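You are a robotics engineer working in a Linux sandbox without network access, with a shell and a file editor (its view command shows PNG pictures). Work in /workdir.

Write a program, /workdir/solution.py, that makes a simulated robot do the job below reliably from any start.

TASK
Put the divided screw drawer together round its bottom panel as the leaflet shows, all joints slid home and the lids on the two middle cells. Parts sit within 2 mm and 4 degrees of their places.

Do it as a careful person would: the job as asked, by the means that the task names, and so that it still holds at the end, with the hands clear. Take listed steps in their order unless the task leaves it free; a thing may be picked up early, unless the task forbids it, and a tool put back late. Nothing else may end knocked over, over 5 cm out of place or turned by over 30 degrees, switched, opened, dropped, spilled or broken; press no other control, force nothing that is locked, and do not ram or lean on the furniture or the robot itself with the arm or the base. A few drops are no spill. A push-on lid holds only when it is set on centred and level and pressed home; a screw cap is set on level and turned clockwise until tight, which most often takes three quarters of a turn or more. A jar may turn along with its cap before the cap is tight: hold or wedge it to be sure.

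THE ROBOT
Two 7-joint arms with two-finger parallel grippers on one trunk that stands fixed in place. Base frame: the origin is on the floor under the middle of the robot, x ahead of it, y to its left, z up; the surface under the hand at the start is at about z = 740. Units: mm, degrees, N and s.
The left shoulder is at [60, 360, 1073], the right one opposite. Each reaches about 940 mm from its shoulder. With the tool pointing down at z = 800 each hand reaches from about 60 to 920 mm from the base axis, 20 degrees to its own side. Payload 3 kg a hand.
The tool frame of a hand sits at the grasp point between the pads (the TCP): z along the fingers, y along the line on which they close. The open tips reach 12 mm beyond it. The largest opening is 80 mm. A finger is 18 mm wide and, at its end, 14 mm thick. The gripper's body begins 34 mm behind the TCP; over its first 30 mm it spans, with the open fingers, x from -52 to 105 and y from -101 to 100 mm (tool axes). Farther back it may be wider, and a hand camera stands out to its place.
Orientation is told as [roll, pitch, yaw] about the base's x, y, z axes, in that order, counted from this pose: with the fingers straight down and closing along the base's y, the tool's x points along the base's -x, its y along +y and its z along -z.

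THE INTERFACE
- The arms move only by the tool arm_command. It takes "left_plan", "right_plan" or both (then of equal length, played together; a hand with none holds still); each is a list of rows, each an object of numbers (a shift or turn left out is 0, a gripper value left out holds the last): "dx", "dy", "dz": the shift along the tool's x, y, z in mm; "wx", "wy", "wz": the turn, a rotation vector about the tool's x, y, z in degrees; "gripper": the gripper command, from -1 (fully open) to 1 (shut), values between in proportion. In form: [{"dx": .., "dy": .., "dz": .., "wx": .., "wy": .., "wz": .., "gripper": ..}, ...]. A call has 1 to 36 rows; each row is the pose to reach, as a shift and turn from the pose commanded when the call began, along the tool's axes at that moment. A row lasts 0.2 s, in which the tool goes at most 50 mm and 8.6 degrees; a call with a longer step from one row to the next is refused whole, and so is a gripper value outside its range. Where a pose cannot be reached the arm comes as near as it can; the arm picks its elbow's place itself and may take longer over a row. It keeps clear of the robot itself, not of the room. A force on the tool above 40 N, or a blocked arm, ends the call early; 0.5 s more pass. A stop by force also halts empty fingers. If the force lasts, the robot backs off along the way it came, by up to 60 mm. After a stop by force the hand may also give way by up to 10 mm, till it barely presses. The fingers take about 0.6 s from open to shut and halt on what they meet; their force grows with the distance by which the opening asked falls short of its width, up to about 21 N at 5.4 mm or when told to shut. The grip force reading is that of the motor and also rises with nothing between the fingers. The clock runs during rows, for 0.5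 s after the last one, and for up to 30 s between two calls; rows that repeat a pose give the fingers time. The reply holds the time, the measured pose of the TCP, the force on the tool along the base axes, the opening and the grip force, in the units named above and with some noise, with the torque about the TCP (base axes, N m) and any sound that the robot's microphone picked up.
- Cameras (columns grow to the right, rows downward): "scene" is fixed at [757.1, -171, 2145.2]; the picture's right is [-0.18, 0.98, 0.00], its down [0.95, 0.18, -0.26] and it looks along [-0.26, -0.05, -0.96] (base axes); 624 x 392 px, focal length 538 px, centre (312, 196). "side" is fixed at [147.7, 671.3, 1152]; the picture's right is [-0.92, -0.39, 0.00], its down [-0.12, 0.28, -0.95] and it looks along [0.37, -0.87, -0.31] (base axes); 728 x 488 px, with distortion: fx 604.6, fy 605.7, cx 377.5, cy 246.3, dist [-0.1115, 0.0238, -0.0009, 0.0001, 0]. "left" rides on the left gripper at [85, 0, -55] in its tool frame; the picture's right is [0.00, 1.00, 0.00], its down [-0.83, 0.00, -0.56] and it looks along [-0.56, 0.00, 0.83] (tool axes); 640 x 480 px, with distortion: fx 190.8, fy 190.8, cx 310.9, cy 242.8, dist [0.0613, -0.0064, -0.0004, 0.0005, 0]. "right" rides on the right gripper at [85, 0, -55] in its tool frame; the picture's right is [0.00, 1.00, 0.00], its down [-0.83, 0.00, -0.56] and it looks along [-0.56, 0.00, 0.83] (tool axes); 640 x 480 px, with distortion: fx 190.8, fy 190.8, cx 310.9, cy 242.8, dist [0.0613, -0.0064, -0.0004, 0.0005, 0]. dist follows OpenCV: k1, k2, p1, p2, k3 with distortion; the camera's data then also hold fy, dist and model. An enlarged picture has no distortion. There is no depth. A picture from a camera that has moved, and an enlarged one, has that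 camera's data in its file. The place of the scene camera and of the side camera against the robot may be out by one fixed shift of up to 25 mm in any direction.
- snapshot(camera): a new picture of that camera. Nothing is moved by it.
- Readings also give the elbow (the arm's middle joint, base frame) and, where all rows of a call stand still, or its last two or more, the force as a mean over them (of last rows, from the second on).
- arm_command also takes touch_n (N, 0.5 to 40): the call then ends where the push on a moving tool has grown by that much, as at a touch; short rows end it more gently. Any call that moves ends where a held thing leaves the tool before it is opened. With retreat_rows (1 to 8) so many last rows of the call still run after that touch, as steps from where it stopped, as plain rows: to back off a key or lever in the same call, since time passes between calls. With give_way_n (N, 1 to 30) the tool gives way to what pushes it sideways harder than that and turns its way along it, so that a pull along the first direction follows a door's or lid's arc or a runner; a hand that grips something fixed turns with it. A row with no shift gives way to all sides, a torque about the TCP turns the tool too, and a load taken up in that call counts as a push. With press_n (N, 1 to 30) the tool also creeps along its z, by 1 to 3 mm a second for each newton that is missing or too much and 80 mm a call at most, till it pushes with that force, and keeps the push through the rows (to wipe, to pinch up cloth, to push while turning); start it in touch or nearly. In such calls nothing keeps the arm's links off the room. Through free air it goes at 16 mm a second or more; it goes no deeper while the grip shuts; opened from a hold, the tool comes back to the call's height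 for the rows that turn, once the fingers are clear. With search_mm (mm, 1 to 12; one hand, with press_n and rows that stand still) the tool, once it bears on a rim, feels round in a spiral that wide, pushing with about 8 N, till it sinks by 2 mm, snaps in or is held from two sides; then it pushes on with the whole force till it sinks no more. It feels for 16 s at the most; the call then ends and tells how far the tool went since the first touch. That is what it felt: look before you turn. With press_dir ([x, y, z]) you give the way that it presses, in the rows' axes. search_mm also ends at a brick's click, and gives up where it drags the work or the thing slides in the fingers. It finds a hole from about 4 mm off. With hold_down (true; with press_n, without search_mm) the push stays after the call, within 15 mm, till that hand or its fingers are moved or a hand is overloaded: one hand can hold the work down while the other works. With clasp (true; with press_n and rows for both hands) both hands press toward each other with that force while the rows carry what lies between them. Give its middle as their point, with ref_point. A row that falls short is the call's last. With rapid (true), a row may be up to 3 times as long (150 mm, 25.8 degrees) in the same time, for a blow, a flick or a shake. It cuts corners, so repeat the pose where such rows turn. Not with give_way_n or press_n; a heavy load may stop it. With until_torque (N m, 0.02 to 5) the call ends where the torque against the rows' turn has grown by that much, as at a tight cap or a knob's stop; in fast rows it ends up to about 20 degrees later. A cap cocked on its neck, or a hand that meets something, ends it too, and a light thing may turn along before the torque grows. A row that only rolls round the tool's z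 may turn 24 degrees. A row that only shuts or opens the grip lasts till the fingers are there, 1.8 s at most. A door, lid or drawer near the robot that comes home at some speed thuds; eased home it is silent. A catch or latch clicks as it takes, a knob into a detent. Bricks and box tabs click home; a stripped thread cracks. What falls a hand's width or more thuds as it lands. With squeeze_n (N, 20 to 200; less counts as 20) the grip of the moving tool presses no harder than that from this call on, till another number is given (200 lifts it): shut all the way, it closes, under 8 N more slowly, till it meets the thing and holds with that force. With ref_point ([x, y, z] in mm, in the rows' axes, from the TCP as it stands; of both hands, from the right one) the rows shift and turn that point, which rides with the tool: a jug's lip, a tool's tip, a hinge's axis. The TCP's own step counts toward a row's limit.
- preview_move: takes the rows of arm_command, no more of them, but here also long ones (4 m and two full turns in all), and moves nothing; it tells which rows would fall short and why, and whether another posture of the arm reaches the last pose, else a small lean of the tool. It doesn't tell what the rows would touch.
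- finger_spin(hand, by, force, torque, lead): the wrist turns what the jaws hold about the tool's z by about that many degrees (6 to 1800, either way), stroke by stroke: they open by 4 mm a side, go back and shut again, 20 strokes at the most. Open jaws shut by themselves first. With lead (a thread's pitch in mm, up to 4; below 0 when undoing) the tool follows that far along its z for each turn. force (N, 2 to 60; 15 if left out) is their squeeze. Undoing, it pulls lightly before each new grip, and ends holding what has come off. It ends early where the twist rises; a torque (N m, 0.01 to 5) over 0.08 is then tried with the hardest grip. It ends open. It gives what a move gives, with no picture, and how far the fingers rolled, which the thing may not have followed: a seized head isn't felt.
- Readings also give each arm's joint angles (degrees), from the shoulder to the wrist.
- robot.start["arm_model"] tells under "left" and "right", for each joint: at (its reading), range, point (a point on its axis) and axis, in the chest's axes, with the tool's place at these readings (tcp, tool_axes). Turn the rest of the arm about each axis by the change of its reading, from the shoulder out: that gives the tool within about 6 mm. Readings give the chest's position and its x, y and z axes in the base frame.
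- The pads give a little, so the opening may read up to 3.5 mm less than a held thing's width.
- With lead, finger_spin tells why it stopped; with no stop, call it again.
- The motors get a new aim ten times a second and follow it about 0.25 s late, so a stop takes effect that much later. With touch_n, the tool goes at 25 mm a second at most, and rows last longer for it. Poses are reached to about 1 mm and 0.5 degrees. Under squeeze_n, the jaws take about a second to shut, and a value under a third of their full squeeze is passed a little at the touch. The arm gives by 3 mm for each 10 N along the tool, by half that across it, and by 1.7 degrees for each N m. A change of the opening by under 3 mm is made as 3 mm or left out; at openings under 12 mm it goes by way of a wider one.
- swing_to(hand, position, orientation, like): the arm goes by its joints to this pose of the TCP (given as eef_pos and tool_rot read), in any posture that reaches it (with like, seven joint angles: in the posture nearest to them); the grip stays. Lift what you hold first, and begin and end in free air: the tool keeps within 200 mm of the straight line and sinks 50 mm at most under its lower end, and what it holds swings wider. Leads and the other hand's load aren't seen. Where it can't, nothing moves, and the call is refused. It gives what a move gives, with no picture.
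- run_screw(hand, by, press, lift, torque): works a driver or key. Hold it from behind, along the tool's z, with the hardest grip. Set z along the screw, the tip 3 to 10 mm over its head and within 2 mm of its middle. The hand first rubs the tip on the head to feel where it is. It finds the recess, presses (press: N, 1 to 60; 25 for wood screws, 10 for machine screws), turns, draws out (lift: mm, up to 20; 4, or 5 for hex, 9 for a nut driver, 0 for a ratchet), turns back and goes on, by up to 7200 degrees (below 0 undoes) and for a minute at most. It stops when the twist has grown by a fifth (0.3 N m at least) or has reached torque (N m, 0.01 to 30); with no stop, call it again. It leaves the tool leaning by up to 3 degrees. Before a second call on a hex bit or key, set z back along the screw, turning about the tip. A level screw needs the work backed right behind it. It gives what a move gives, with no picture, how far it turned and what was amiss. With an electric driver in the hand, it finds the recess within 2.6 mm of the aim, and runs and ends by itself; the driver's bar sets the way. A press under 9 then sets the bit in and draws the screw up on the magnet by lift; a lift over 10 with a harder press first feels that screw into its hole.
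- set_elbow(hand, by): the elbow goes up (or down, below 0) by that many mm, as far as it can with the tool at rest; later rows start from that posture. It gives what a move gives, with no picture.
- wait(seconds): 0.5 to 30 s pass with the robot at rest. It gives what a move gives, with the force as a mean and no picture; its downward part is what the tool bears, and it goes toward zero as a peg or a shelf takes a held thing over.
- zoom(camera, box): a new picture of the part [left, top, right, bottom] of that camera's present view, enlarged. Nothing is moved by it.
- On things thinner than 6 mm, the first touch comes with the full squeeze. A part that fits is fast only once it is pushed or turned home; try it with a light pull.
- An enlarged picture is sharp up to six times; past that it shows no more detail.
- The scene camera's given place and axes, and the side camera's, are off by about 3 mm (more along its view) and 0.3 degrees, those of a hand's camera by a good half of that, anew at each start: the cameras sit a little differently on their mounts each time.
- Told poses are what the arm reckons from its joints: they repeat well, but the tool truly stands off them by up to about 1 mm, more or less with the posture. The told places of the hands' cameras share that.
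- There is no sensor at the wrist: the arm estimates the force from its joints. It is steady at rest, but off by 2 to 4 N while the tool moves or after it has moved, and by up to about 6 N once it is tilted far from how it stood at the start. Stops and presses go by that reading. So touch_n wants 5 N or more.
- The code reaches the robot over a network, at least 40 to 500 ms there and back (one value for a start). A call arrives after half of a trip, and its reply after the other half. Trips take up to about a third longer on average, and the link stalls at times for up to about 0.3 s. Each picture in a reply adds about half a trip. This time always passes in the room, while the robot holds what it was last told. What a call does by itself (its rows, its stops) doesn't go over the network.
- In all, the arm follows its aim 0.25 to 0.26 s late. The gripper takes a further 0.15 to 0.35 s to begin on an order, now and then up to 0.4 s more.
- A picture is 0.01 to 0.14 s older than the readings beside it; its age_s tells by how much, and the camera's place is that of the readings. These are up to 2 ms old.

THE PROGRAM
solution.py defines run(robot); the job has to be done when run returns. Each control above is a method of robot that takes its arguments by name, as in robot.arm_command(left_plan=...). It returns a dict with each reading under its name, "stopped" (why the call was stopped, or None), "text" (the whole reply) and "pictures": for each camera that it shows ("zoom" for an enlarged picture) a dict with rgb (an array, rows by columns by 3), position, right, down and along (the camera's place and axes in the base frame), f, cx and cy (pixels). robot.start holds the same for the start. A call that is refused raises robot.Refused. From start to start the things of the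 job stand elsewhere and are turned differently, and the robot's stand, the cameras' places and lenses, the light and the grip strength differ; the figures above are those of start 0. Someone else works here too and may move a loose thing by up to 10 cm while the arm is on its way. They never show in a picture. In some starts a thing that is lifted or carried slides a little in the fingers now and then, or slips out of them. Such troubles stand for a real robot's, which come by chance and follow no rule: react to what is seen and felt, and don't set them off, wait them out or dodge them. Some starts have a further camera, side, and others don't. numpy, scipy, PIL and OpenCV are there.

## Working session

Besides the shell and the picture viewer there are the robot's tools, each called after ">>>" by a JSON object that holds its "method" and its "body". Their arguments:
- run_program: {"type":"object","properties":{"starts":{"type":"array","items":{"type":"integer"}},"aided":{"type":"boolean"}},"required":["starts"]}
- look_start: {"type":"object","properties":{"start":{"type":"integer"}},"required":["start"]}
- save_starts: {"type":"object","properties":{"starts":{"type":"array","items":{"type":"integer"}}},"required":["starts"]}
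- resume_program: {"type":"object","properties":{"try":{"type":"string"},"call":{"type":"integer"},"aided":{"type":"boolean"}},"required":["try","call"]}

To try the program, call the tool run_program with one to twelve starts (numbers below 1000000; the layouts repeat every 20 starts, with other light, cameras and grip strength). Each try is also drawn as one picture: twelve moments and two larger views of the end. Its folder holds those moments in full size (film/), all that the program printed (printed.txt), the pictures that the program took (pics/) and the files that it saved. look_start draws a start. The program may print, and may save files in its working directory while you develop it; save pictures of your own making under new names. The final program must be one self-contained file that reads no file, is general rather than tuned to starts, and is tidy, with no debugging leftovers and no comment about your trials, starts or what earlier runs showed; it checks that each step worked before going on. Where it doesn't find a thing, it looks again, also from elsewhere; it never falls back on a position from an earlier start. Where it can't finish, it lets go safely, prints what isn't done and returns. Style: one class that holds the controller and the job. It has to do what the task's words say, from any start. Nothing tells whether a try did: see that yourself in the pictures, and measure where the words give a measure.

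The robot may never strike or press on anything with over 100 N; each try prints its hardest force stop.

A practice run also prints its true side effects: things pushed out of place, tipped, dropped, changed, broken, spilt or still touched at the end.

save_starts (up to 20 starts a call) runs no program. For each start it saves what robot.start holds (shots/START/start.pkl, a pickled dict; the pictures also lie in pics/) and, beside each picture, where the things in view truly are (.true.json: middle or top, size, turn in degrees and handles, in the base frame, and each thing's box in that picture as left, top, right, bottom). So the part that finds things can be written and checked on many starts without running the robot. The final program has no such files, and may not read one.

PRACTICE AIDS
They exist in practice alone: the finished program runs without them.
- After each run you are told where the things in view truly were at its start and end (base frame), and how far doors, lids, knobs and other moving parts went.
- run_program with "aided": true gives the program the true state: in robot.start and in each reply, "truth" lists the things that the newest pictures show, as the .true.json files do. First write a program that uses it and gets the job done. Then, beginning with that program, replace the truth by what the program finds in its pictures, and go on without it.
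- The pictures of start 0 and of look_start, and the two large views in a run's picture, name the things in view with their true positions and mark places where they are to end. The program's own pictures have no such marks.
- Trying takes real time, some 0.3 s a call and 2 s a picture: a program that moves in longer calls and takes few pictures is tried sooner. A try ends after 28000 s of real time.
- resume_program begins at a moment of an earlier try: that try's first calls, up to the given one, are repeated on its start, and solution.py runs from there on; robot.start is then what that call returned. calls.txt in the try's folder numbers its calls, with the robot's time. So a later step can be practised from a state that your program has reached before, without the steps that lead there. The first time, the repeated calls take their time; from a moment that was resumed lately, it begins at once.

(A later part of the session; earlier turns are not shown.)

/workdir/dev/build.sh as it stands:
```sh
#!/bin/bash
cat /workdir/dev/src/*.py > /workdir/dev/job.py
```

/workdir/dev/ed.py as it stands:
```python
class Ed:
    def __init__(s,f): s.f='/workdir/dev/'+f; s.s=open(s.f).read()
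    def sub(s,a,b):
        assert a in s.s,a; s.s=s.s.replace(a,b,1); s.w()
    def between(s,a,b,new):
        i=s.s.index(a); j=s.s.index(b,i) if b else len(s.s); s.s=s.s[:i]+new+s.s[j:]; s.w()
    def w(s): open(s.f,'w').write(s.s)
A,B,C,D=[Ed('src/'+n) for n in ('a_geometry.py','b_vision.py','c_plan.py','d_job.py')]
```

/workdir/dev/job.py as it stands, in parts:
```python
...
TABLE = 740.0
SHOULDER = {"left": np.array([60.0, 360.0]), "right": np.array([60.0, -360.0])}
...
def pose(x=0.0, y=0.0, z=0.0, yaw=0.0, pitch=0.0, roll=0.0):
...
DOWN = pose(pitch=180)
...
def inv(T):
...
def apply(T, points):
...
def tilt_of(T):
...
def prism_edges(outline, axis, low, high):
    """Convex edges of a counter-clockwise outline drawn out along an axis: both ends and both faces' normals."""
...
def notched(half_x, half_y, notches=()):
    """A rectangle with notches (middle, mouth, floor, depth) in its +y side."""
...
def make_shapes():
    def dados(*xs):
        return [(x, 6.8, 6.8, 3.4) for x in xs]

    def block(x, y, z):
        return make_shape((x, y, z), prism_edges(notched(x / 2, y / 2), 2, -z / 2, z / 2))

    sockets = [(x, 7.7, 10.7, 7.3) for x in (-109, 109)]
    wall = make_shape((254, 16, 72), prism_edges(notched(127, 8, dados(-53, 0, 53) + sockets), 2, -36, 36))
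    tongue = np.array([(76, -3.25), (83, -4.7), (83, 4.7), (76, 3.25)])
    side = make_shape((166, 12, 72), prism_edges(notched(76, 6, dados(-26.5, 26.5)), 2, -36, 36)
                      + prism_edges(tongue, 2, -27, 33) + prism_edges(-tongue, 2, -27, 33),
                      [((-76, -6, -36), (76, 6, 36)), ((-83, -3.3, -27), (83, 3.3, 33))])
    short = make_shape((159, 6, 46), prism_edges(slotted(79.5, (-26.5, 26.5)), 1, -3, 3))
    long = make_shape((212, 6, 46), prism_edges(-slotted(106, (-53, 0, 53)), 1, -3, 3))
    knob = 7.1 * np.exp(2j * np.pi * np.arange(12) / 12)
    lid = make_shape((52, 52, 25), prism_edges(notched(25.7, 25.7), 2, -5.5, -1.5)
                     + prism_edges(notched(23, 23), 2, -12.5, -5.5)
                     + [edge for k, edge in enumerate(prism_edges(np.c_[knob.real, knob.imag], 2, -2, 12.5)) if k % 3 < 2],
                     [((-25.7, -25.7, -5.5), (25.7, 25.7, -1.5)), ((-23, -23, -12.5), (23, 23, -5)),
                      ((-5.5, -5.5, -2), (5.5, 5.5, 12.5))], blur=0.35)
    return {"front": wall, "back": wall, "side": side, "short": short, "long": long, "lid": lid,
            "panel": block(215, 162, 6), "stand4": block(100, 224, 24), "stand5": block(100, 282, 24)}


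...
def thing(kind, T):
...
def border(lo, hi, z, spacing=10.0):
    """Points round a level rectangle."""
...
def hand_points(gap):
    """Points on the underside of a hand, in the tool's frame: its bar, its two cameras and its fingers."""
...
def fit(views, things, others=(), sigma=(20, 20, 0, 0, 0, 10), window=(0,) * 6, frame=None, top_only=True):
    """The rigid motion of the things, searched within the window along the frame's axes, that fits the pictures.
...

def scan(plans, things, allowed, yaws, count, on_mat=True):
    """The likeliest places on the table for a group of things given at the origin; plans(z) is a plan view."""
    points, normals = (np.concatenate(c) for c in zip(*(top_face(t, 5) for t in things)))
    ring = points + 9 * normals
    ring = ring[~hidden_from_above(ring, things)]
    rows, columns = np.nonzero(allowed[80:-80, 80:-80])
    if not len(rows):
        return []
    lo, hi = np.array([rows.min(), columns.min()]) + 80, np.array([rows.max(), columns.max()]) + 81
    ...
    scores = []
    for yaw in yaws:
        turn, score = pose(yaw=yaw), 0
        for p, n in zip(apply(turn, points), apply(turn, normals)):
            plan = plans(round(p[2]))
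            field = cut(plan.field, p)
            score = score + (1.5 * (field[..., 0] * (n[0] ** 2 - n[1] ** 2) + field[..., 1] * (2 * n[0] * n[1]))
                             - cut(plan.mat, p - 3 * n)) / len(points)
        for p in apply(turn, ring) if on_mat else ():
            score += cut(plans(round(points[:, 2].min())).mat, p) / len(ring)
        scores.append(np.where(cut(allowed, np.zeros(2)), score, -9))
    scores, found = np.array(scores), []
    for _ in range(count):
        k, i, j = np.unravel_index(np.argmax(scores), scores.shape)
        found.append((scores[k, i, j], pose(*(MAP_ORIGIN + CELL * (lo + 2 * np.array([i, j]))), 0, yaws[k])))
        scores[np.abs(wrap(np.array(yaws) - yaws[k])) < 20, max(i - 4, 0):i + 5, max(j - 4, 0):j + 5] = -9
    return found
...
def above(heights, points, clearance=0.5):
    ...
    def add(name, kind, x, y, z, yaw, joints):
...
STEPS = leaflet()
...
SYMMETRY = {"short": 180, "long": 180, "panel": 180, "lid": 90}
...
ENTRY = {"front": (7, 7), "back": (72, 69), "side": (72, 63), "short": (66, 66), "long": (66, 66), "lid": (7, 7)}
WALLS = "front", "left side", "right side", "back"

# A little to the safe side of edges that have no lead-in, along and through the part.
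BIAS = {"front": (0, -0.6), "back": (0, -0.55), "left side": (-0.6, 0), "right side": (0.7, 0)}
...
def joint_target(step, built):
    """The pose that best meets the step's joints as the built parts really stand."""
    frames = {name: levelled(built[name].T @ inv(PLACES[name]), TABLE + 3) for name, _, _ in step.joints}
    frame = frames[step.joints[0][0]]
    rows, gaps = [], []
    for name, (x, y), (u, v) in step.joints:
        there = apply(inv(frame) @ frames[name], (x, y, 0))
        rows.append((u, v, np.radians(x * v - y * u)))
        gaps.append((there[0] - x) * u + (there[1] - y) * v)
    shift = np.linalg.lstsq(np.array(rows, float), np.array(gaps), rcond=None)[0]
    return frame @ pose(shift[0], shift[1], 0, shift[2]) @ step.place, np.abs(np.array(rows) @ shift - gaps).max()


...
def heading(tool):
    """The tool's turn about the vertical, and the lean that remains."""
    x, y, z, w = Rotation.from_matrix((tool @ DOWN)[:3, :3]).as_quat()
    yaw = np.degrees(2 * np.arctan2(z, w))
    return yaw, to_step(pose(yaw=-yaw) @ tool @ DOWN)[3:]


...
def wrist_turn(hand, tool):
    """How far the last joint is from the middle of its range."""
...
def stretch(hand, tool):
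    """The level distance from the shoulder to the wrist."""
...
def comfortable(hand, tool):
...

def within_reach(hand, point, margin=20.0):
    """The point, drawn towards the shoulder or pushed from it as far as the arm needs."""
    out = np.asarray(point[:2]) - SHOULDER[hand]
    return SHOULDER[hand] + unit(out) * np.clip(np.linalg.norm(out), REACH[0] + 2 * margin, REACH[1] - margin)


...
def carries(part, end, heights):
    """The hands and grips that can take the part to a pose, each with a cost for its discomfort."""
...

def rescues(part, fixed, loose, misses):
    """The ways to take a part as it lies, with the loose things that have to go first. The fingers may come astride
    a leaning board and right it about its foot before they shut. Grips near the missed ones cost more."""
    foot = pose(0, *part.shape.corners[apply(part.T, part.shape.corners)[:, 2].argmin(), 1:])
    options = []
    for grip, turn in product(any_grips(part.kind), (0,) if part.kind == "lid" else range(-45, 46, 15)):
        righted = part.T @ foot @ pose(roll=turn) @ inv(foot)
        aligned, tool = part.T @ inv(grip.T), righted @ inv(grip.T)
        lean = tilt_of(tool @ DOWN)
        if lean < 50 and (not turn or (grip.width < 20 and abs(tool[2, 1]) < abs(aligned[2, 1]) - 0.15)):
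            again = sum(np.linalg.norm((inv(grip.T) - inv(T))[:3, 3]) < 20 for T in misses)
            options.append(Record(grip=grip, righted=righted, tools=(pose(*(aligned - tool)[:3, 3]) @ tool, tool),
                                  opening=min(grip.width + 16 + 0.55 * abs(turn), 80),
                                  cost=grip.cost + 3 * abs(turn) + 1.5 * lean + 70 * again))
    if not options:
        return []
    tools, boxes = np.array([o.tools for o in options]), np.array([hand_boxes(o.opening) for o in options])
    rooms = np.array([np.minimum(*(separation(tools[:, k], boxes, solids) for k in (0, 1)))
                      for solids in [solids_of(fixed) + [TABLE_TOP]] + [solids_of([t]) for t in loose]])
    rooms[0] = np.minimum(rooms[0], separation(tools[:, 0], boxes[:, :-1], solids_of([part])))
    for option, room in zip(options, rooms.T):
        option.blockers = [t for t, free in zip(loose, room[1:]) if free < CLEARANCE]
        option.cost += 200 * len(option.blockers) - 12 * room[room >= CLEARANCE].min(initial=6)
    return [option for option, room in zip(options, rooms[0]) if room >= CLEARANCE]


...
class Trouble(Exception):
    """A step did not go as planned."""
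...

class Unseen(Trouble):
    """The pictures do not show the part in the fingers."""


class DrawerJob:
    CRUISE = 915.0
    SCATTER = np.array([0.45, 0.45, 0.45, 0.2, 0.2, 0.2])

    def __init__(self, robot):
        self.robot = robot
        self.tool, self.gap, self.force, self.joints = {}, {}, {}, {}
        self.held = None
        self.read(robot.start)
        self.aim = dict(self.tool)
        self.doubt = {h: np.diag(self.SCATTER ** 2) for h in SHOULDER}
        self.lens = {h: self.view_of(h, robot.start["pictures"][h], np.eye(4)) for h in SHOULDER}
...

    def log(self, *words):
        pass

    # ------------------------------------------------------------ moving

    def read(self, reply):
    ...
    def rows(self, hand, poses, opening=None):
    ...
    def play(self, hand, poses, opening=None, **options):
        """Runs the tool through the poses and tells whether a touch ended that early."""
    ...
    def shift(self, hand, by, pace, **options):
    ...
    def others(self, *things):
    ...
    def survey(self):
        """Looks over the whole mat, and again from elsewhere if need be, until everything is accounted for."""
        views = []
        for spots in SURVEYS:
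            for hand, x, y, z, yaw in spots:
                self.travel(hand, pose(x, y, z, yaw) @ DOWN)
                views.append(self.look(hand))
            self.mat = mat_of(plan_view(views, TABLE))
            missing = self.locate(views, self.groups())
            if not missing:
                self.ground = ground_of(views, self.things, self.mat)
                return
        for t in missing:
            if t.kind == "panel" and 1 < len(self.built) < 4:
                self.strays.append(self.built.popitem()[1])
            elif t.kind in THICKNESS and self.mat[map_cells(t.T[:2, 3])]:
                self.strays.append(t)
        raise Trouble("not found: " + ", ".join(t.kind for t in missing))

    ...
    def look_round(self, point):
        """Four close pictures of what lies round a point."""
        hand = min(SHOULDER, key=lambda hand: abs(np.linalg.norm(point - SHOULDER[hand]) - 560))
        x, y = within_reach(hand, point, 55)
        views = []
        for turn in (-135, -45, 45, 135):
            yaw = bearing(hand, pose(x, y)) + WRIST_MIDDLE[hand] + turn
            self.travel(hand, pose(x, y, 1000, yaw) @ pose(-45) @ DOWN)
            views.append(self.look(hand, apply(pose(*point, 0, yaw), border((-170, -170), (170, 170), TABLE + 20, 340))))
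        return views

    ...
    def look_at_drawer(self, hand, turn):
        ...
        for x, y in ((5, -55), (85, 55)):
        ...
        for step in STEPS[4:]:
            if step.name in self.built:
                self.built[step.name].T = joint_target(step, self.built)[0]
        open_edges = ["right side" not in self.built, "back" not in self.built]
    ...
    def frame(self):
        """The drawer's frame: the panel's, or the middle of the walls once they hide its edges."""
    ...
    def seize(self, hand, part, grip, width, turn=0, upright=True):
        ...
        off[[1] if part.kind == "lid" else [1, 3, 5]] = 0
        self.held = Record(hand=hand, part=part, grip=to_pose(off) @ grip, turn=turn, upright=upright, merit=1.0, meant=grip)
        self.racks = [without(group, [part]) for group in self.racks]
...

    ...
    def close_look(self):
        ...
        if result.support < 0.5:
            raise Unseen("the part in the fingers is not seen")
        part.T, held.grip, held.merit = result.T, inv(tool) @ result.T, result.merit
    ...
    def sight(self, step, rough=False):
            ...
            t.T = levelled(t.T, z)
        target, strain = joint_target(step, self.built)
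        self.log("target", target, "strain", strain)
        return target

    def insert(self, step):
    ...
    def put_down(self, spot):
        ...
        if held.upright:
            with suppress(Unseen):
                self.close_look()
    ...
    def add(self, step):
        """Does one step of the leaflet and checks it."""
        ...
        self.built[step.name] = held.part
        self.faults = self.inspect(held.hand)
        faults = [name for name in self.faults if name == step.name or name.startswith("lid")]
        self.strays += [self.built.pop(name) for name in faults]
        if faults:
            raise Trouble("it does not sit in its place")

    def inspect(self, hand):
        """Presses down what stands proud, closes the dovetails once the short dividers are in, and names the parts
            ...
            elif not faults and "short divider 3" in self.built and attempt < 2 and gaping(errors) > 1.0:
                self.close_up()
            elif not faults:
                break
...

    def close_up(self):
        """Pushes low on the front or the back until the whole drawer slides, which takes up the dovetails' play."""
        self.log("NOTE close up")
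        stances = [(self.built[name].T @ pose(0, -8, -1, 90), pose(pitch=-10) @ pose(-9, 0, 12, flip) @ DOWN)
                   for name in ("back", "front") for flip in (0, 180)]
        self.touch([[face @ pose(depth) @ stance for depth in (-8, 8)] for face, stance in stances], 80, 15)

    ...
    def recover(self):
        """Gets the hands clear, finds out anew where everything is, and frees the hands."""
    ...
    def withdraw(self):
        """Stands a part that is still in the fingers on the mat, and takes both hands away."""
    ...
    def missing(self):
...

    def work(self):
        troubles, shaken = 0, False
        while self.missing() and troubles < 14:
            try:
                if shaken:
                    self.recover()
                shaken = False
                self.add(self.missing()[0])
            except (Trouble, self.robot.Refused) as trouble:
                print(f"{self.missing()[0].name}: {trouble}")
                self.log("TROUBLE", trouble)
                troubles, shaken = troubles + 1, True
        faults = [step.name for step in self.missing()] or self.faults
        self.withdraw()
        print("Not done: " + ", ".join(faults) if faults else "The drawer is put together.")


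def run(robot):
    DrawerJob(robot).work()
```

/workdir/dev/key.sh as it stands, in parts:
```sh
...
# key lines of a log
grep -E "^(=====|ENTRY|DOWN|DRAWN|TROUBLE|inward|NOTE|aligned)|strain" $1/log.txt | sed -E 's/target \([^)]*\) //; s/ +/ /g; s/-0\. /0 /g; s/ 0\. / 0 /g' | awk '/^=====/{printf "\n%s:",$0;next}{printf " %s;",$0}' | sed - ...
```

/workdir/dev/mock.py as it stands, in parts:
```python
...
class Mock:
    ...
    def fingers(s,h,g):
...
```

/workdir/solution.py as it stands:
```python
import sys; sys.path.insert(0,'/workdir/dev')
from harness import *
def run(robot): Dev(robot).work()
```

```bash
cd /workdir; sed -n 296,304p dev/src/d_job.py; for s in 038_start92 038_start80 038_start83 032_start51 034_start60; do echo $s; awk '/===== short divider 1/{exit} /=====|DRAWN|inward|^    +(front|left side|right side|back)/' runs/$s/log.txt | sed -E 's/ +/ /g; s/ [01]\.[0-9]+ [01]\.[0-9]+ \[/ [/' | python -c "
import sys,re
for l in sys.stdin:
    if l.startswith('='): print('\n',l[6:].strip(),end=': '); continue
    v=[float(x) for x in re.findall(r'-?\d+\.?\d*',l)]
    n=re.match(r'\s*([a-zA-Z ]+)',l).group(1).strip()
    print(n, *(['%.1f'%v[0]] if len(v)==1 else ['(%.1f %.1f|%.1f)'%((v[0]+v[3])/2,v[1],v[4])]),end='; ')
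print()"; done
```

```text
        middle = min((middle @ pose(yaw=k) for k in range(0, 360, 90)),
                     key=lambda T: abs(wrist_turn(hand, T @ DOWN) - turn))
        for x, y in ((5, -55), (85, 55)):
            tool = middle @ pose(x, y) @ DOWN
            tool[:2, 3] = within_reach(hand, tool[:2, 3])
            self.travel(hand, tool, 80)
            views.append(self.look(hand, np.concatenate([apply(t.T, 1.04 * t.shape.corners[1::2]) for t in parts])))
        self.refit(views, parts, window=(4, 4, 0, 0, 0, 1.5))
        for step in STEPS[4:]:
038_start92

 front: inward -0.5; DRAWN (-0.5 0.0|-0.6); front (-1.1 -0.6|-0.1); 
 left side: inward -0.8; DRAWN (0.8 0.3|-0.0); front (-1.3 -0.2|-0.2); left side (0.7 -1.4|-1.3); 
 right side: inward 0.8; DRAWN (0.0 0.6|0.6); front (-1.6 -0.2|0.4); left side (0.6 -1.1|-1.2); right side (0.2 2.1|2.3); 
 back: inward 0.2; DRAWN (-0.3 -0.5|0.1); front (-0.1 -0.0|0.3); left side (0.6 0.1|0.2); right side (-0.2 0.5|0.2); back (-0.4 -0.3|-0.2); 
038_start80

 front: inward -0.5; DRAWN (-0.1 0.3|0.3); front (0.8 -0.1|-0.5); 
 left side: inward 1.1; DRAWN (-0.1 1.0|0.5); front (-0.4 0.1|0.8); left side (0.4 0.7|0.6); 
 right side: inward 0.8; DRAWN (-0.4 -0.6|-0.2); front (0.4 -0.7|-1.2); left side (0.5 0.6|0.7); right side (-1.1 -0.2|0.7); 
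 back: inward 0.7; DRAWN (-0.5 0.6|0.2); front (0.1 -0.2|0.5); left side (-0.1 0.0|0.2); right side (0.1 0.3|0.2); back (-0.5 0.7|-0.0); 
038_start83

 front: inward -0.8; DRAWN (-0.5 0.1|-0.0); front (-0.3 -0.4|-1.2); 
 left side: 
 left side: inward -0.1; DRAWN (-0.3 -0.7|0.2); front (-0.7 0.5|-1.9); left side (-0.5 -0.2|-0.5); 
 right side: inward 1.4; DRAWN (0.3 -0.4|0.1); front (0.1 0.9|-0.7); left side (-0.3 0.2|-0.2); right side (-0.9 0.5|-0.1); 
 back: inward 0.2; DRAWN (-0.1 -0.5|-0.0); front (0.2 -0.2|-0.1); left side (-0.2 -0.3|-0.0); right side (-0.2 0.3|0.1); back (-0.2 0.1|0.1); 
032_start51

 front: inward -0.4; DRAWN (0.6 0.8|0.9); front (1.3 0.7|0.5); 
 left side: inward 2.3; DRAWN (0.2 -0.2|0.1); front (-0.4 -0.7|0.4); left side (0.9 0.1|0.1); 
 right side: inward 0.3; DRAWN (0.0 -0.6|-0.5); front (0.5 -1.1|-0.5); left side (1.3 -0.2|0.2); right side (-0.1 0.0|1.3); 
 back: inward 0.9; DRAWN (0.2 -0.3|0.4); front (-0.0 0.1|0.3); left side (0.5 0.0|-0.1); right side (0.2 0.3|0.2); back (-0.4 -0.1|-0.2); 
034_start60

 front: 
 front: inward -0.4; DRAWN (-0.1 0.4|0.3); front (0.3 0.5|0.3); 
 left side: inward -0.1; DRAWN (0.1 -0.2|0.2); front (-0.4 0.9|0.1); left side (-0.9 0.5|0.3); 
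 right side: 
 right side: 
 right side: 
 right side: inward 0.4; DRAWN (0.1 -0.4|-0.4); front (0.3 0.9|0.6); left side (-1.0 0.8|0.5); right side (0.7 0.2|0.1); 
 back: 
 back: inward -1.1; DRAWN (0.1 -0.4|-0.6); front (-0.0 0.1|0.2); left side (0.3 0.0|0.1); right side (-0.4 0.3|0.2); back (-0.3 -0.4|-0.4); 
```

```bash
cd /workdir/dev; export OMP_NUM_THREADS=1; cat > e.py <<'E'
from ed import *
C.sub('''WALLS = "front", "left side", "right side", "back"
''','''ENDS, SIDES = ("front", "back"), ("left side", "right side")
WALLS = ENDS + SIDES
''')
C.sub('''def within_reach(''','''def hand_for(point):
    """The hand that moves most freely round a point."""
    return min(SHOULDER, key=lambda hand: abs(np.linalg.norm(point - SHOULDER[hand]) - 560))


def within_reach(''')
D.sub('''        hand = min(SHOULDER, key=lambda hand: abs(np.linalg.norm(point - SHOULDER[hand]) - 560))
''','''        hand = hand_for(point)
''')
D.sub('''        self.faults = self.inspect(held.hand)
        faults = [name for name in self.faults if name == step.name or name.startswith("lid")]
        self.strays += [self.built.pop(name) for name in faults]
        if faults:
            raise Trouble("it does not sit in its place")
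''','''        self.check(held.hand, step.name)

    def check(self, hand, newest=None):
        """Looks the drawer over. The newest part and the lids are put in anew if they do not sit."""
        self.faults = self.inspect(hand)
        loose = [name for name in self.faults if name == newest or name.startswith("lid")]
        self.strays += [self.built.pop(name) for name in loose]
        if loose:
            raise Trouble("not in its place: " + ", ".join(loose))

    def finish(self):
        """Takes up the play in the joints both ways, which also centres the walls on the panel."""
        self.log("===== finish")
        for walls in (ENDS, SIDES):
            self.close_up(walls)
            self.check(hand_for(self.frame()[:2, 3]))
''')
D.sub('''                self.close_up()
''','''                self.close_up(ENDS)
''')
D.sub('''    def close_up(self):
        """Pushes low on the front or the back until the whole drawer slides, which takes up the dovetails' play."""
        self.log("NOTE close up")
        stances = [(self.built[name].T @ pose(0, -8, -1, 90), pose(pitch=-10) @ pose(-9, 0, 12, flip) @ DOWN)
                   for name in ("back", "front") for flip in (0, 180)]
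''','''    def close_up(self, walls):
        """Pushes low on one of these walls until the whole drawer slides, which takes up the dovetails' play."""
        self.log("NOTE close up")
        stances = [(t.T @ pose(0, -t.shape.half[1], -1, 90), pose(pitch=-10) @ pose(-9, 0, 12, flip) @ DOWN)
                   for t in map(self.built.get, walls) for flip in (0, 180)]
''')
D.between('''    def work(self):''','''def run(robot):''','''    def work(self):
        for troubles in range(15):
            try:
                if troubles:
                    self.recover()
                while self.missing():
                    self.add(self.missing()[0])
                self.finish()
                break
            except (Trouble, self.robot.Refused) as trouble:
                print(f"With {len(self.built) - 1} of {len(STEPS)} parts in: {trouble}")
                self.log("TROUBLE", trouble)
        else:
            self.faults = [step.name for step in self.missing()] or ["the last check"]
        self.withdraw()
        print("Not done: " + ", ".join(self.faults) if self.faults else "The drawer is put together.")


''')
E
python e.py; ./build.sh; tail -32 job.py; grep -n "WALLS" job.py
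```

```text
    def withdraw(self):
        """Stands a part that is still in the fingers on the mat, and takes both hands away."""
        with suppress(Trouble, self.robot.Refused):
            self.unload()
        for hand in SHOULDER:
            with suppress(Trouble, self.robot.Refused):
                self.park(hand)

    def missing(self):
        return [step for step in STEPS if step.name not in self.built]

    def work(self):
        for troubles in range(15):
            try:
                if troubles:
                    self.recover()
                while self.missing():
                    self.add(self.missing()[0])
                self.finish()
                break
            except (Trouble, self.robot.Refused) as trouble:
                print(f"With {len(self.built) - 1} of {len(STEPS)} parts in: {trouble}")
                self.log("TROUBLE", trouble)
        else:
            self.faults = [step.name for step in self.missing()] or ["the last check"]
        self.withdraw()
        print("Not done: " + ", ".join(self.faults) if self.faults else "The drawer is put together.")


def run(robot):
    DrawerJob(robot).work()
749:WALLS = ENDS + SIDES
909:             for name in WALLS for flip in (0, 180)]
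1476:        sigmas += [np.multiply((0.8, 0.8, 0.3, 0, 0.15, 0.5), 1 if name in WALLS else 0.5) for name in list(self.built)[1:]]
1504:        steps = [to_step(inv(panel) @ self.built[name].T @ inv(PLACES[name])) for name in WALLS]
1665:            if step.name in WALLS:
1674:            if step.name in WALLS or (step.kind != "lid" and self.height(place) > 1.8):
1960:        if step.name in WALLS:
```

>>> {"method": "run_program", "body": {"starts": [112,100,103,111], "aided": true}}

```text
start 112: the program ran to its end; ended at 653 s after 437 calls; force stops 0; side effects: none; picture: runs/039_start112/film.png
truly, at the start (base frame, mm): drawer bottom panel middle [605.0, -177.0, 743.0], turned -43.0 degrees; walnut drawer front middle [488.0, -470.0, 784.0], turned -58.0 degrees; drawer back middle [537.0, -440.0, 784.0], turned 122.0 degrees; dovetailed drawer side middle [617.0, 133.0, 784.0], turned 83.0 degrees; long divider middle [390.0, -532.0, 771.0], turned -58.0 degrees; walnut cell lid middle [497.0, 13.0, 752.0], turned 80.0 degrees; dovetailed drawer side middle [674.0, 125.0, 784.0], turned 83.0 degrees; long divider middle [439.0, -501.0, 771.0], turned -58.0 degrees; walnut cell lid middle [366.0, -186.0, 752.0], turned -52.0 degrees; short divider middle [444.0, 155.0, 771.0], turned -97.0 degrees; short divider middle [502.0, 148.0, 771.0], turned -97.0 degrees; short divider middle [559.0, 140.0, 771.0], turned -97.0 degrees; five-slot stand middle [559.0, 140.0, 752.0], turned -97.0 degrees; screw drawer leaflet middle [860.0, -227.0, 873.0], turned -88.0 degrees; four-slot stand middle [463.0, -486.0, 752.0], turned -58.0 degrees; hold-down arm middle [464.0, 649.0, 768.0], turned -90.0 degrees
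truly, at the end (base frame, mm): drawer bottom panel middle [586.0, -204.0, 743.0], turned -42.0 degrees; walnut drawer front middle [529.0, -266.0, 776.0], turned -42.0 degrees; drawer back middle [642.0, -141.0, 776.0], turned 138.0 degrees; dovetailed drawer side middle [666.0, -277.0, 776.0], turned 48.0 degrees; long divider middle [604.0, -184.0, 769.0], turned 138.0 degrees; walnut cell lid middle [605.0, -222.0, 797.0], turned 48.0 degrees; dovetailed drawer side middle [506.0, -131.0, 776.0], turned -132.0 degrees; long divider middle [568.0, -223.0, 769.0], turned 138.0 degrees; walnut cell lid middle [566.0, -186.0, 797.0], turned -42.0 degrees; short divider middle [625.0, -239.0, 769.0], turned -132.0 degrees; short divider middle [586.0, -204.0, 769.0], turned -132.0 degrees; short divider middle [547.0, -168.0, 769.0], turned -132.0 degrees; hold-down arm middle [392.0, 649.0, 768.0], turned -90.0 degrees; hold-down arm middle [464.0, 649.0, 768.0], turned -90.0 degrees; four-slot stand middle [463.0, -486.0, 752.0], turned -58.0 degrees; clamp board middle [500.0, 655.0, 747.0], turned -90.0 degrees
The drawer is put together.

start 100: the program ran to its end; ended at 813 s after 507 calls; force stops 0; side effects: none; picture: runs/039_start100/film.png
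truly, at the start (base frame, mm): drawer bottom panel middle [503.0, -127.0, 743.0], turned 172.0 degrees; walnut drawer front middle [558.0, -474.0, 784.0], turned -106.0 degrees; drawer back middle [614.0, -490.0, 784.0], turned 74.0 degrees; dovetailed drawer side middle [499.0, 105.0, 784.0], turned 109.0 degrees; long divider middle [447.0, -443.0, 771.0], turned -106.0 degrees; walnut cell lid middle [317.0, -98.0, 752.0], turned 159.0 degrees; dovetailed drawer side middle [554.0, 123.0, 784.0], turned 109.0 degrees; long divider middle [503.0, -458.0, 771.0], turned -106.0 degrees; walnut cell lid middle [347.0, -522.0, 752.0], turned 3.0 degrees; short divider middle [334.0, 48.0, 771.0], turned -71.0 degrees; short divider middle [389.0, 67.0, 771.0], turned -71.0 degrees; short divider middle [444.0, 86.0, 771.0], turned -71.0 degrees; screw drawer leaflet middle [800.0, -253.0, 873.0], turned -91.0 degrees; four-slot stand middle [531.0, -466.0, 752.0], turned -106.0 degrees; five-slot stand middle [444.0, 86.0, 752.0], turned -71.0 degrees; backer insert middle [558.0, 605.0, 760.0], turned -86.0 degrees
truly, at the end (base frame, mm): drawer bottom panel middle [506.0, -134.0, 743.0], turned 171.0 degrees; walnut drawer front middle [518.0, -51.0, 776.0], turned 171.0 degrees; drawer back middle [493.0, -217.0, 776.0], turned -9.0 degrees; dovetailed drawer side middle [398.0, -118.0, 776.0], turned -99.0 degrees; long divider middle [502.0, -160.0, 769.0], turned 171.0 degrees; walnut cell lid middle [531.0, -138.0, 797.0], turned 81.0 degrees; dovetailed drawer side middle [613.0, -150.0, 776.0], turned 81.0 degrees; long divider middle [510.0, -108.0, 769.0], turned 171.0 degrees; walnut cell lid middle [480.0, -130.0, 797.0], turned 81.0 degrees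; short divider middle [453.0, -126.0, 769.0], turned -99.0 degrees; short divider middle [506.0, -134.0, 769.0], turned -99.0 degrees; short divider middle [558.0, -142.0, 769.0], turned -99.0 degrees; hold-down arm middle [414.0, 599.0, 768.0], turned -90.0 degrees; hold-down arm middle [342.0, 599.0, 768.0], turned -90.0 degrees; stop block middle [486.0, 635.0, 760.0], turned -90.0 degrees; clamp board middle [450.0, 605.0, 747.0], turned -90.0 degrees
With 0 of 11 parts in: the part slipped out of the fingers
The drawer is put together.

start 103: the program ran to its end; ended at 925 s after 514 calls; force stops 0; side effects: none; picture: runs/039_start103/film.png
truly, at the start (base frame, mm): drawer bottom panel middle [765.0, -146.0, 743.0], turned -172.0 degrees; walnut drawer front middle [731.0, -525.0, 784.0], turned -86.0 degrees; drawer back middle [789.0, -522.0, 784.0], turned 94.0 degrees; dovetailed drawer side middle [723.0, 101.0, 784.0], turned 85.0 degrees; long divider middle [615.0, -533.0, 771.0], turned -86.0 degrees; walnut cell lid middle [583.0, -129.0, 752.0], turned 4.0 degrees; dovetailed drawer side middle [781.0, 95.0, 784.0], turned 85.0 degrees; long divider middle [673.0, -529.0, 771.0], turned -86.0 degrees; walnut cell lid middle [639.0, -336.0, 752.0], turned -123.0 degrees; short divider middle [550.0, 117.0, 771.0], turned -95.0 degrees; short divider middle [608.0, 111.0, 771.0], turned -95.0 degrees; short divider middle [665.0, 106.0, 771.0], turned -95.0 degrees; five-slot stand middle [665.0, 106.0, 752.0], turned -95.0 degrees
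truly, at the end (base frame, mm): drawer bottom panel middle [671.0, -152.0, 743.0], turned -172.0 degrees; walnut drawer front middle [659.0, -69.0, 776.0], turned -172.0 degrees; drawer back middle [683.0, -236.0, 776.0], turned 8.0 degrees; dovetailed drawer side middle [778.0, -137.0, 776.0], turned 98.0 degrees; long divider middle [675.0, -178.0, 769.0], turned -172.0 degrees; walnut cell lid middle [697.0, -148.0, 797.0], turned 8.0 degrees; dovetailed drawer side middle [564.0, -167.0, 776.0], turned -82.0 degrees; long divider middle [667.0, -126.0, 769.0], turned -172.0 degrees; walnut cell lid middle [644.0, -156.0, 797.0], turned -82.0 degrees; short divider middle [618.0, -160.0, 769.0], turned -82.0 degrees; short divider middle [671.0, -152.0, 769.0], turned -82.0 degrees; short divider middle [723.0, -145.0, 769.0], turned -82.0 degrees; hold-down arm middle [592.0, 649.0, 768.0], turned -90.0 degrees; hold-down arm middle [664.0, 649.0, 768.0], turned -90.0 degrees; four-slot stand middle [700.0, -527.0, 752.0], turned -86.0 degrees; clamp board middle [700.0, 655.0, 747.0], turned -90.0 degrees
With 10 of 11 parts in: the fingers did not close on the part
The drawer is put together.

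start 111: the program ran to its end; ended at 774 s after 473 calls; force stops 0; side effects: none; picture: runs/039_start111/film.png
truly, at the start (base frame, mm): drawer bottom panel middle [555.0, -24.0, 743.0], turned -35.0 degrees; walnut drawer front middle [652.0, -442.0, 784.0], turned -116.0 degrees; drawer back middle [704.0, -467.0, 784.0], turned 64.0 degrees; dovetailed drawer side middle [593.0, 216.0, 784.0], turned 76.0 degrees; long divider middle [547.0, -392.0, 771.0], turned -116.0 degrees; walnut cell lid middle [361.0, -92.0, 752.0], turned 145.0 degrees; dovetailed drawer side middle [650.0, 203.0, 784.0], turned 76.0 degrees; long divider middle [600.0, -417.0, 771.0], turned -116.0 degrees; walnut cell lid middle [370.0, -232.0, 752.0], turned 139.0 degrees; short divider middle [424.0, 257.0, 771.0], turned -104.0 degrees; short divider middle [481.0, 244.0, 771.0], turned -104.0 degrees; short divider middle [537.0, 230.0, 771.0], turned -104.0 degrees; screw drawer leaflet middle [834.0, -45.0, 873.0], turned -88.0 degrees; five-slot stand middle [537.0, 230.0, 752.0], turned -104.0 degrees; four-slot stand middle [626.0, -429.0, 752.0], turned -116.0 degrees; hold-down arm middle [464.0, 748.0, 768.0], turned -90.0 degrees
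truly, at the end (base frame, mm): drawer bottom panel middle [562.0, -20.0, 743.0], turned -35.0 degrees; walnut drawer front middle [514.0, -89.0, 776.0], turned -35.0 degrees; drawer back middle [611.0, 49.0, 776.0], turned 145.0 degrees; dovetailed drawer side middle [651.0, -83.0, 776.0], turned 55.0 degrees; long divider middle [577.0, 1.0, 769.0], turned -35.0 degrees; walnut cell lid middle [541.0, -5.0, 797.0], turned 145.0 degrees; dovetailed drawer side middle [474.0, 42.0, 776.0], turned -125.0 degrees; long divider middle [547.0, -42.0, 769.0], turned -35.0 degrees; walnut cell lid middle [584.0, -36.0, 797.0], turned 145.0 degrees; short divider middle [606.0, -51.0, 769.0], turned 55.0 degrees; short divider middle [562.0, -20.0, 769.0], turned -125.0 degrees; short divider middle [519.0, 10.0, 769.0], turned -125.0 degrees; hold-down arm middle [392.0, 748.0, 768.0], turned -90.0 degrees; hold-down arm middle [464.0, 748.0, 768.0], turned -90.0 degrees; clamp board middle [500.0, 755.0, 747.0], turned -90.0 degrees; stop block middle [536.0, 785.0, 760.0], turned -90.0 degrees
With 6 of 11 parts in: the part slipped out of the fingers
The drawer is put together.
```

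```bash
cd /workdir/dev; python t35.py | grep 039; cd ..; for s in 112 100 103 111; do dev/notes.sh runs/039_start$s; awk '/===== finish/{c=1} c' runs/039_start$s/log.txt | grep -E "touch_n" | sed -E 's/ T \[[^]]*\]//; s/J \[[^]]*\]//' | cut -c1-170; done
```

```text
039_start100 [0.4 0.1 0.5] worst 1.2 lid 1
039_start103 [0.2 0.2 0.1] worst 1.0 right side
039_start111 [ 0.5 -0.1 -0.2] worst 1.4 left side
039_start112 [-0.3  0.1 -0.3] worst 1.0 back

finish: close up; close up;

   #416 arm_c r t616 [503.0, -286.3, 784.5] [-0.1, -9.9, 47.7] F [0.9, -1.7, 0.5] g 80.1  {'touch_n': 10}   
   #417 arm_c r t618 [512.6, -275.6, 784.7] [-0.1, -9.7, 47.6] F [-1.2, -5.0, -1.4] g 80.1  {'touch_n': 15}   
   #427 arm_c r t634 [484.4, -108.7, 785.4] [0.1, -10.1, -42.2] F [1.6, 0.7, -0.2] g 80.1  {'touch_n': 10}   
   #428 arm_c r t636 [494.2, -118.3, 785.4] [0.0, -9.9, -42.1] F [-2.6, 3.2, -1.6] g 80.1  {'touch_n': 15}   

front: hunt (558 -475 783 | y-105 p0 r0);
front: cost -62; take r w16 (0 0 26 ) usual 0 32;
finish: close up; close up;

   #481 arm_c l t755 [516.8, -18.1, 785.0] [0.0, -10.0, -98.8] F [0.6, 0.1, -0.5] g 79.7  {'touch_n': 10}   
   #482 arm_c l t757 [516.1, -32.0, 784.3] [-0.1, -9.8, -98.6] F [1.9, 5.9, 0.1] g 79.7  {'touch_n': 15}   
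   #496 arm_c l t788 [367.5, -114.0, 785.4] [-0.1, -10.1, -8.7] F [0.2, 1.7, -0.8] g 79.7  {'touch_n': 10}   
   #497 arm_c l t790 [381.7, -116.3, 785.1] [-0.1, -9.9, -8.7] F [-4.0, 1.2, -2.5] g 79.7  {'touch_n': 15}   

lid 2: TROUBLE the fingers did not close on the part;
finish: close up; close up;

   #494 arm_c r t883 [681.0, -268.1, 785.3] [0.0, -9.9, 98.0] F [-0.4, 2.3, -0.4] g 79.4  {'touch_n': 10}   
   #495 arm_c r t886 [679.3, -255.4, 785.8] [0.0, -9.7, 97.8] F [1.3, -2.8, 0.4] g 79.4  {'touch_n': 15}   
   #505 arm_c r t905 [532.8, -171.6, 786.0] [0.0, 10.1, -172.1] F [0.5, 2.1, -0.2] g 79.4  {'touch_n': 10}   
   #506 arm_c r t907 [547.4, -169.7, 785.4] [0.0, 9.9, -172.1] F [-5.2, 1.1, 0.3] g 79.4  {'touch_n': 15}   

short divider 3: hunt (426 264 770 | y-103 p0 r0);
short divider 3: cost -54; take l w6 (-10 0 17 ) usual 0 22;
finish: close up; close up;

   #453 arm_c r t737 [490.9, -113.0, 785.2] [-0.2, -10.0, 54.9] F [0.3, -2.6, 2.6] g 79.8  {'touch_n': 10}   
   #454 arm_c r t739 [499.2, -101.7, 784.4] [-0.2, -9.8, 54.9] F [-3.7, -7.7, -0.5] g 79.8  {'touch_n': 15}   
   #464 arm_c r t756 [450.0, 60.9, 784.7] [-0.1, -9.9, -35.3] F [-0.5, -1.2, 0.5] g 79.8  {'touch_n': 10}   
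   #465 arm_c r t758 [460.8, 53.2, 785.3] [0.0, -9.8, -35.2] F [-4.1, 0.0, 2.3] g 79.8  {'touch_n': 15}   
```

```bash
cd /workdir/dev; export OMP_NUM_THREADS=1; cat > e.py <<'E'
from ed import *
D.sub('''class Unseen(Trouble):
    """The pictures do not show the part in the fingers."""


''','')
D.sub('raise Unseen(','raise Trouble(')
D.sub('suppress(Unseen)','suppress(Trouble)')
C.sub('''    return frame @ pose(shift[0], shift[1], 0, shift[2]) @ step.place, np.abs(np.array(rows) @ shift - gaps).max()''','''    return frame @ pose(shift[0], shift[1], 0, shift[2]) @ step.place''')
D.sub('''        target, strain = joint_target(step, self.built)
        self.log("target", target, "strain", strain)
        return target
''','''        self.log("target", joint_target(step, self.built))
        return joint_target(step, self.built)
''')
B.sub('def scan(plans, things, allowed, yaws, count, on_mat=True):','def scan(plans, things, allowed, yaws, count):')
B.sub('for p in apply(turn, ring) if on_mat else ():','for p in apply(turn, ring):')
E
python e.py; sed -i 's/joint_target(step, self.built)\[0\]/joint_target(step, self.built)/' src/d_job.py; ./build.sh; cat > release.py <<'E'
import re,ast,collections
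s=open('/workdir/dev/job.py').read()
s=s.replace('''    def log(self, *words):
        pass

''','').replace(', meant=grip','')
s=re.sub(r'(?m)^ *self\.log\(.*\)\n','',s)
assert 'self.log' not in s and 'meant' not in s
open('/workdir/dev/final.py','w').write(s)
tree=ast.parse(s)
for i,l in enumerate(s.split('\n'),1):
    if len(l)>120: print(i,len(l),l.strip())
words=collections.Counter(re.findall(r'[A-Za-z_]\w*',s))
for n in ast.walk(tree):
    if isinstance(n,ast.FunctionDef):
        if words[n.name]<2: print('unused def',n.name)
        loads={x.id for x in ast.walk(n) if isinstance(x,ast.Name) and isinstance(x.ctx,ast.Load)}
        stores={x.id for x in ast.walk(n) if isinstance(x,ast.Name) and isinstance(x.ctx,ast.Store)}|{a.arg for a in n.args.args}
        for v in stores-loads-{'_','self'}: print('unused',n.name,v)
    if isinstance(n,ast.keyword) and n.arg and words[n.arg]<2: print('kw once',n.arg)
for n in tree.body:
    if isinstance(n,ast.Assign):
        for t in ast.walk(n.targets[0]):
            if isinstance(t,ast.Name) and words[t.id]<2: print('unused const',t.id)
print(len(s.split('\n')),'lines')
E
python release.py
```

```text
155 123 + [edge for k, edge in enumerate(prism_edges(np.c_[knob.real, knob.imag], 2, -2, 12.5)) if k % 3 < 2],
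221 122 boxes = [((-22, -102, -200), (22, 102, -34)), ((-33, -102, -200), (33, 102, -60)), ((-54, -20, -200), (108, 20, -41))]
374 122 return Record(step=step, trust=trust, support=np.average(trust, weights=edges.weight + 1e-9), seen=edges.weight.sum(),
647 124 scores = box_evidence(views, rolled, np.r_[length / 2, half[1:]], [0, 2][:1 + endwise]) - 999 * (lowest < TABLE - 4)
700 123 flips = [T @ middle @ pose(yaw=180 * (T[:3, 0] @ part.T[:3, 0] < 0), roll=roll) @ inv(middle) for roll in (0, 180)]
758 122 "lid": [(0, 0, 0)] * 2 + [(r * np.cos(a), r * np.sin(a), 0) for r in (0.6, 1.1) for a in np.arange(6) * 2.1 + r]}
761 125 SLACK = {"front": (0.3, 1.2), "back": (0.3, 1.2), "side": (0.3, 1.2), "short": (0.2, 2), "long": (0.2, 1.6), "lid": (0.3, 1)}
832 125 return [turn for turn in range(0, 360, SYMMETRY.get(kind, 360)) if comfortable(hand, place @ pose(yaw=turn) @ inv(grip))]
973 122 rows.append(np.c_[numbers, np.where(able, span, np.inf).argmin(1), np.full(len(sites), strides), sites][free])
996 124 cells, first = np.unique(np.rint(np.c_[rows[:, 4:6] / 14, rows[:, 6] % 180 / 7]) @ (1e6, 1e3, 1), return_index=True)
1029 121 return sum(min([option.cost for t in things if t.kind == step.kind for option in carries(t, T @ step.place, ground)],
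1056 121 return Record(T=T, width=width, cost=cost + 50 * (not usual) + 120 * (not upright), upright=upright, usual=usual)
1078 123 return sorted((Record(**{**vars(option), "hand": hand, "cost": option.cost + abs(wrist_turn(hand, option.tools[0])) / 8
1161 121 start = face @ pose(-8, 0, lean / 12 - depth, 0, -lean) @ pose(-14 if spin % 180 else -9, 0, 12, spin) @ DOWN
1197 122 self.things = [self.built["panel"], *sum(self.racks, [])] + [thing("lid", pose(z=TABLE + 12.5)) for _ in range(2)]
1415 121 views.append(self.look(hand, apply(pose(*point, 0, yaw), border((-170, -170), (170, 170), TABLE + 20, 340))))
1440 130 support = fit_together(views, [measured], self.others(panel), [(10, 10, 0, 0, 0, 5)], [0] * 5, (2.5,) * 3 + (0.3,) * 3, 8)
1463 124 sigmas += [np.multiply((0.8, 0.8, 0.3, 0, 0.15, 0.5), 1 if name in WALLS else 0.5) for name in list(self.built)[1:]]
1472 126 result = fit_from(starts, views, t.kind, self.others(t), lambda fit: fit.support - abs(fit.T - T)[2, 3] / 100,
1621 123 start = target @ pose(*np.multiply(BIAS.get(step.name, (0, 0)), caution)) @ pose(x + aside, y, 0, yaw) @ turned
1715 126 lying = thing(part.kind, spot @ pose(roll=round(tilt_of(DOWN @ grip), -1) * np.sign((DOWN @ grip)[2, 1])))
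1966 121 """Takes the first of the ways (from, to) that an arm can go, and goes it till the fingertips bear that force."""
1969 123 if above(heights, apply(way[0], hand_points(opening))) and abs(wrist_turn(hand, way[0])) < WRIST_RANGE - 6]
1987 123 along = 0 if part.kind == "lid" else np.clip(np.ptp(ends[:, 2]), 0, 2) * 0.3 * x * np.sign(ends[1, 2] - ends[0, 2])
unused heading y
unused heading x
unused def __init__
kw once borderMode
kw once rcond
kw once return_index
kw once quant
kw once initial
kw once orientation
kw once like
2030 lines
```

```bash
cd /workdir/dev; export OMP_NUM_THREADS=1; cp job.py job_before_tidy.py; cat > e.py <<'E'
from ed import *
A.sub('''    knob = 7.1 * np.exp(2j * np.pi * np.arange(12) / 12)
''','''    ring = 7.1 * np.exp(2j * np.pi * np.arange(12) / 12)
    knob = [edge for k, edge in enumerate(prism_edges(np.c_[ring.real, ring.imag], 2, -2, 12.5)) if k % 3 < 2]
''')
A.sub('''                     + prism_edges(notched(23, 23), 2, -12.5, -5.5)
                     + [edge for k, edge in enumerate(prism_edges(np.c_[knob.real, knob.imag], 2, -2, 12.5)) if k % 3 < 2],
''','''                     + prism_edges(notched(23, 23), 2, -12.5, -5.5) + knob,
''')
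A.sub('''((-33, -102, -200), (33, 102, -60)), ((-54''','''((-33, -102, -200), (33, 102, -60)),
             ((-54''')
B.sub('''    return Record(step=step, trust=trust, support=np.average(trust, weights=edges.weight + 1e-9), seen=edges.weight.sum(),
''','''    return Record(step=step, trust=trust, seen=edges.weight.sum(),
                  support=np.average(trust, weights=edges.weight + 1e-9),
''')
B.sub('''[0, 2][:1 + endwise]) - 999 * (lowest < TABLE - 4)
''','''[0, 2][:1 + endwise])
        scores -= 999 * (lowest < TABLE - 4)
''')
B.sub('''        flips = [T @ middle @ pose(yaw=180 * (T[:3, 0] @ part.T[:3, 0] < 0), roll=roll) @ inv(middle) for roll in (0, 180)]
''','''        swapped = T[:3, 0] @ part.T[:3, 0] < 0
        flips = [T @ middle @ pose(yaw=180 * swapped, roll=roll) @ inv(middle) for roll in (0, 180)]
''')
C.sub('''         "lid": [(0, 0, 0)] * 2 + [(r * np.cos(a), r * np.sin(a), 0) for r in (0.6, 1.1) for a in np.arange(6) * 2.1 + r]}''',
'''         "lid": [(0, 0, 0)] * 2 + [(r * np.cos(a), r * np.sin(a), 0)
                                   for r in (0.6, 1.1) for a in np.arange(6) * 2.1 + r]}''')
C.sub('''"side": (0.3, 1.2), "short": (0.2, 2),''','''"side": (0.3, 1.2),
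         "short": (0.2, 2),''')
C.sub('''    return [turn for turn in range(0, 360, SYMMETRY.get(kind, 360)) if comfortable''','''    return [turn for turn in range(0, 360, SYMMETRY.get(kind, 360))
            if comfortable''')
C.sub('''            rows.append(np.c_[numbers, np.where(able, span, np.inf).argmin(1), np.full(len(sites), strides), sites][free])
''','''            hands = np.where(able, span, np.inf).argmin(1)
            rows.append(np.c_[numbers, hands, np.full(len(sites), strides), sites][free])
''')
C.sub('''        cells, first = np.unique(np.rint(np.c_[rows[:, 4:6] / 14, rows[:, 6] % 180 / 7]) @ (1e6, 1e3, 1), return_index=True)
''','''        coarse = np.rint(np.c_[rows[:, 4:6] / 14, rows[:, 6] % 180 / 7])
        cells, first = np.unique(coarse @ (1e6, 1e3, 1), return_index=True)
''')
C.sub('''    return sum(min([option.cost for t in things if t.kind == step.kind for option in carries(t, T @ step.place, ground)],
                   default=5000) for step in STEPS[:4])''','''    costs = [[option.cost for t in things if t.kind == step.kind for option in carries(t, T @ step.place, ground)]
             for step in STEPS[:4]]
    return sum(min(options, default=5000) for options in costs)''')
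C.sub('''        return Record(T=T, width=width, cost=cost + 50 * (not usual) + 120 * (not upright), upright=upright, usual=usual)''',
'''        cost += 50 * (not usual) + 120 * (not upright)
        return Record(T=T, width=width, cost=cost, upright=upright, usual=usual)''')
C.between('''    return sorted((Record(**{**vars(option), "hand": hand''','''def rescues(''','''    doable = []
    for option, hand in product(options, SHOULDER):
        if all(comfortable(hand, T) and above(ground, apply(T, hand_points(80)), -6) for T in option.tools):
            strain = abs(wrist_turn(hand, option.tools[0])) / 8 + abs(stretch(hand, option.tools[0]) - 520) / 12
            doable.append(Record(**{**vars(option), "hand": hand, "cost": option.cost + strain}))
    return sorted(doable, key=lambda option: option.cost)


''')
C.sub('''            start = face @ pose(-8, 0, lean / 12 - depth, 0, -lean) @ pose(-14 if spin % 180 else -9, 0, 12, spin) @ DOWN
''','''            fingers = pose(-14 if spin % 180 else -9, 0, 12, spin) @ DOWN
            start = face @ pose(-8, 0, lean / 12 - depth, 0, -lean) @ fingers
''')
C.sub('''    x, y, z, w = Rotation.from_matrix((tool @ DOWN)[:3, :3]).as_quat()''','''    z, w = Rotation.from_matrix((tool @ DOWN)[:3, :3]).as_quat()[2:]''')
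D.sub('''        self.things = [self.built["panel"], *sum(self.racks, [])] + [thing("lid", pose(z=TABLE + 12.5)) for _ in range(2)]
''','''        lids = [thing("lid", pose(z=TABLE + 12.5)) for _ in range(2)]
        self.things = [self.built["panel"], *sum(self.racks, []), *lids]
''')
D.sub('''        views = []
        for turn in (-135''','''        square, views = border((-170, -170), (170, 170), TABLE + 20, 340), []
        for turn in (-135''')
D.sub('''apply(pose(*point, 0, yaw), border((-170, -170), (170, 170), TABLE + 20, 340))))''','''apply(pose(*point, 0, yaw), square)))''')
D.sub('''[(10, 10, 0, 0, 0, 5)], [0] * 5, (2.5,) * 3 + (0.3,) * 3, 8)''','''[(10, 10, 0, 0, 0, 5)],
                               [0] * len(views), (2.5, 2.5, 2.5, 0.3, 0.3, 0.3), 8)''')
D.sub('''1 if name in WALLS else 0.5) for name in list(self.built)[1:]]''','''1 if name in WALLS else 0.5)
                   for name in list(self.built)[1:]]''')
D.sub('''self.others(t), lambda fit: fit.support - abs(fit.T - T)[2, 3] / 100,
                                  sigma=(0.8, 0.8, 1, 0, 0.5, 0.4))''','''self.others(t), sigma=(0.8, 0.8, 1, 0, 0.5, 0.4),
                                  worth=lambda result: result.support - abs(result.T - T)[2, 3] / 100)''')
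D.sub('''            start = target @ pose(*np.multiply(BIAS.get(step.name, (0, 0)), caution)) @ pose(x + aside, y, 0, yaw) @ turned
''','''            bias = np.multiply(BIAS.get(step.name, (0, 0)), caution)
            start = target @ pose(*bias) @ pose(x + aside, y, 0, yaw) @ turned
''')
D.sub('''                    lying = thing(part.kind, spot @ pose(roll=round(tilt_of(DOWN @ grip), -1) * np.sign((DOWN @ grip)[2, 1])))
''','''                    roll = round(tilt_of(DOWN @ grip), -1) * np.sign((DOWN @ grip)[2, 1])
                    lying = thing(part.kind, spot @ pose(roll=roll))
''')
D.sub('''"""Takes the first of the ways (from, to) that an arm can go, and goes it till the fingertips bear that force."""''','''"""Goes the easiest of the ways (from, to) that an arm can go, or until the fingertips bear that force."""''')
D.sub('''                if above(heights, apply(way[0], hand_points(opening))) and abs(''','''                if above(heights, apply(way[0], hand_points(opening)))
                and abs(''')
D.sub('''        along = 0 if part.kind == "lid" else np.clip(np.ptp(ends[:, 2]), 0, 2) * 0.3 * x * np.sign(ends[1, 2] - ends[0, 2])
''','''        along = 0 if part.kind == "lid" else 0.3 * x * np.clip(ends[1, 2] - ends[0, 2], -2, 2)
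''')
D.sub('''class DrawerJob:
''','''class DrawerJob:
    """Drives the robot, keeps a model of where every part is, and builds the drawer step by step."""

''')
E
python e.py; ./build.sh; python release.py; python -c "import final"; cp final.py ../solution.py
```

```text
unused def __init__
kw once borderMode
kw once rcond
kw once return_index
kw once quant
kw once initial
kw once orientation
kw once like
2051 lines
```

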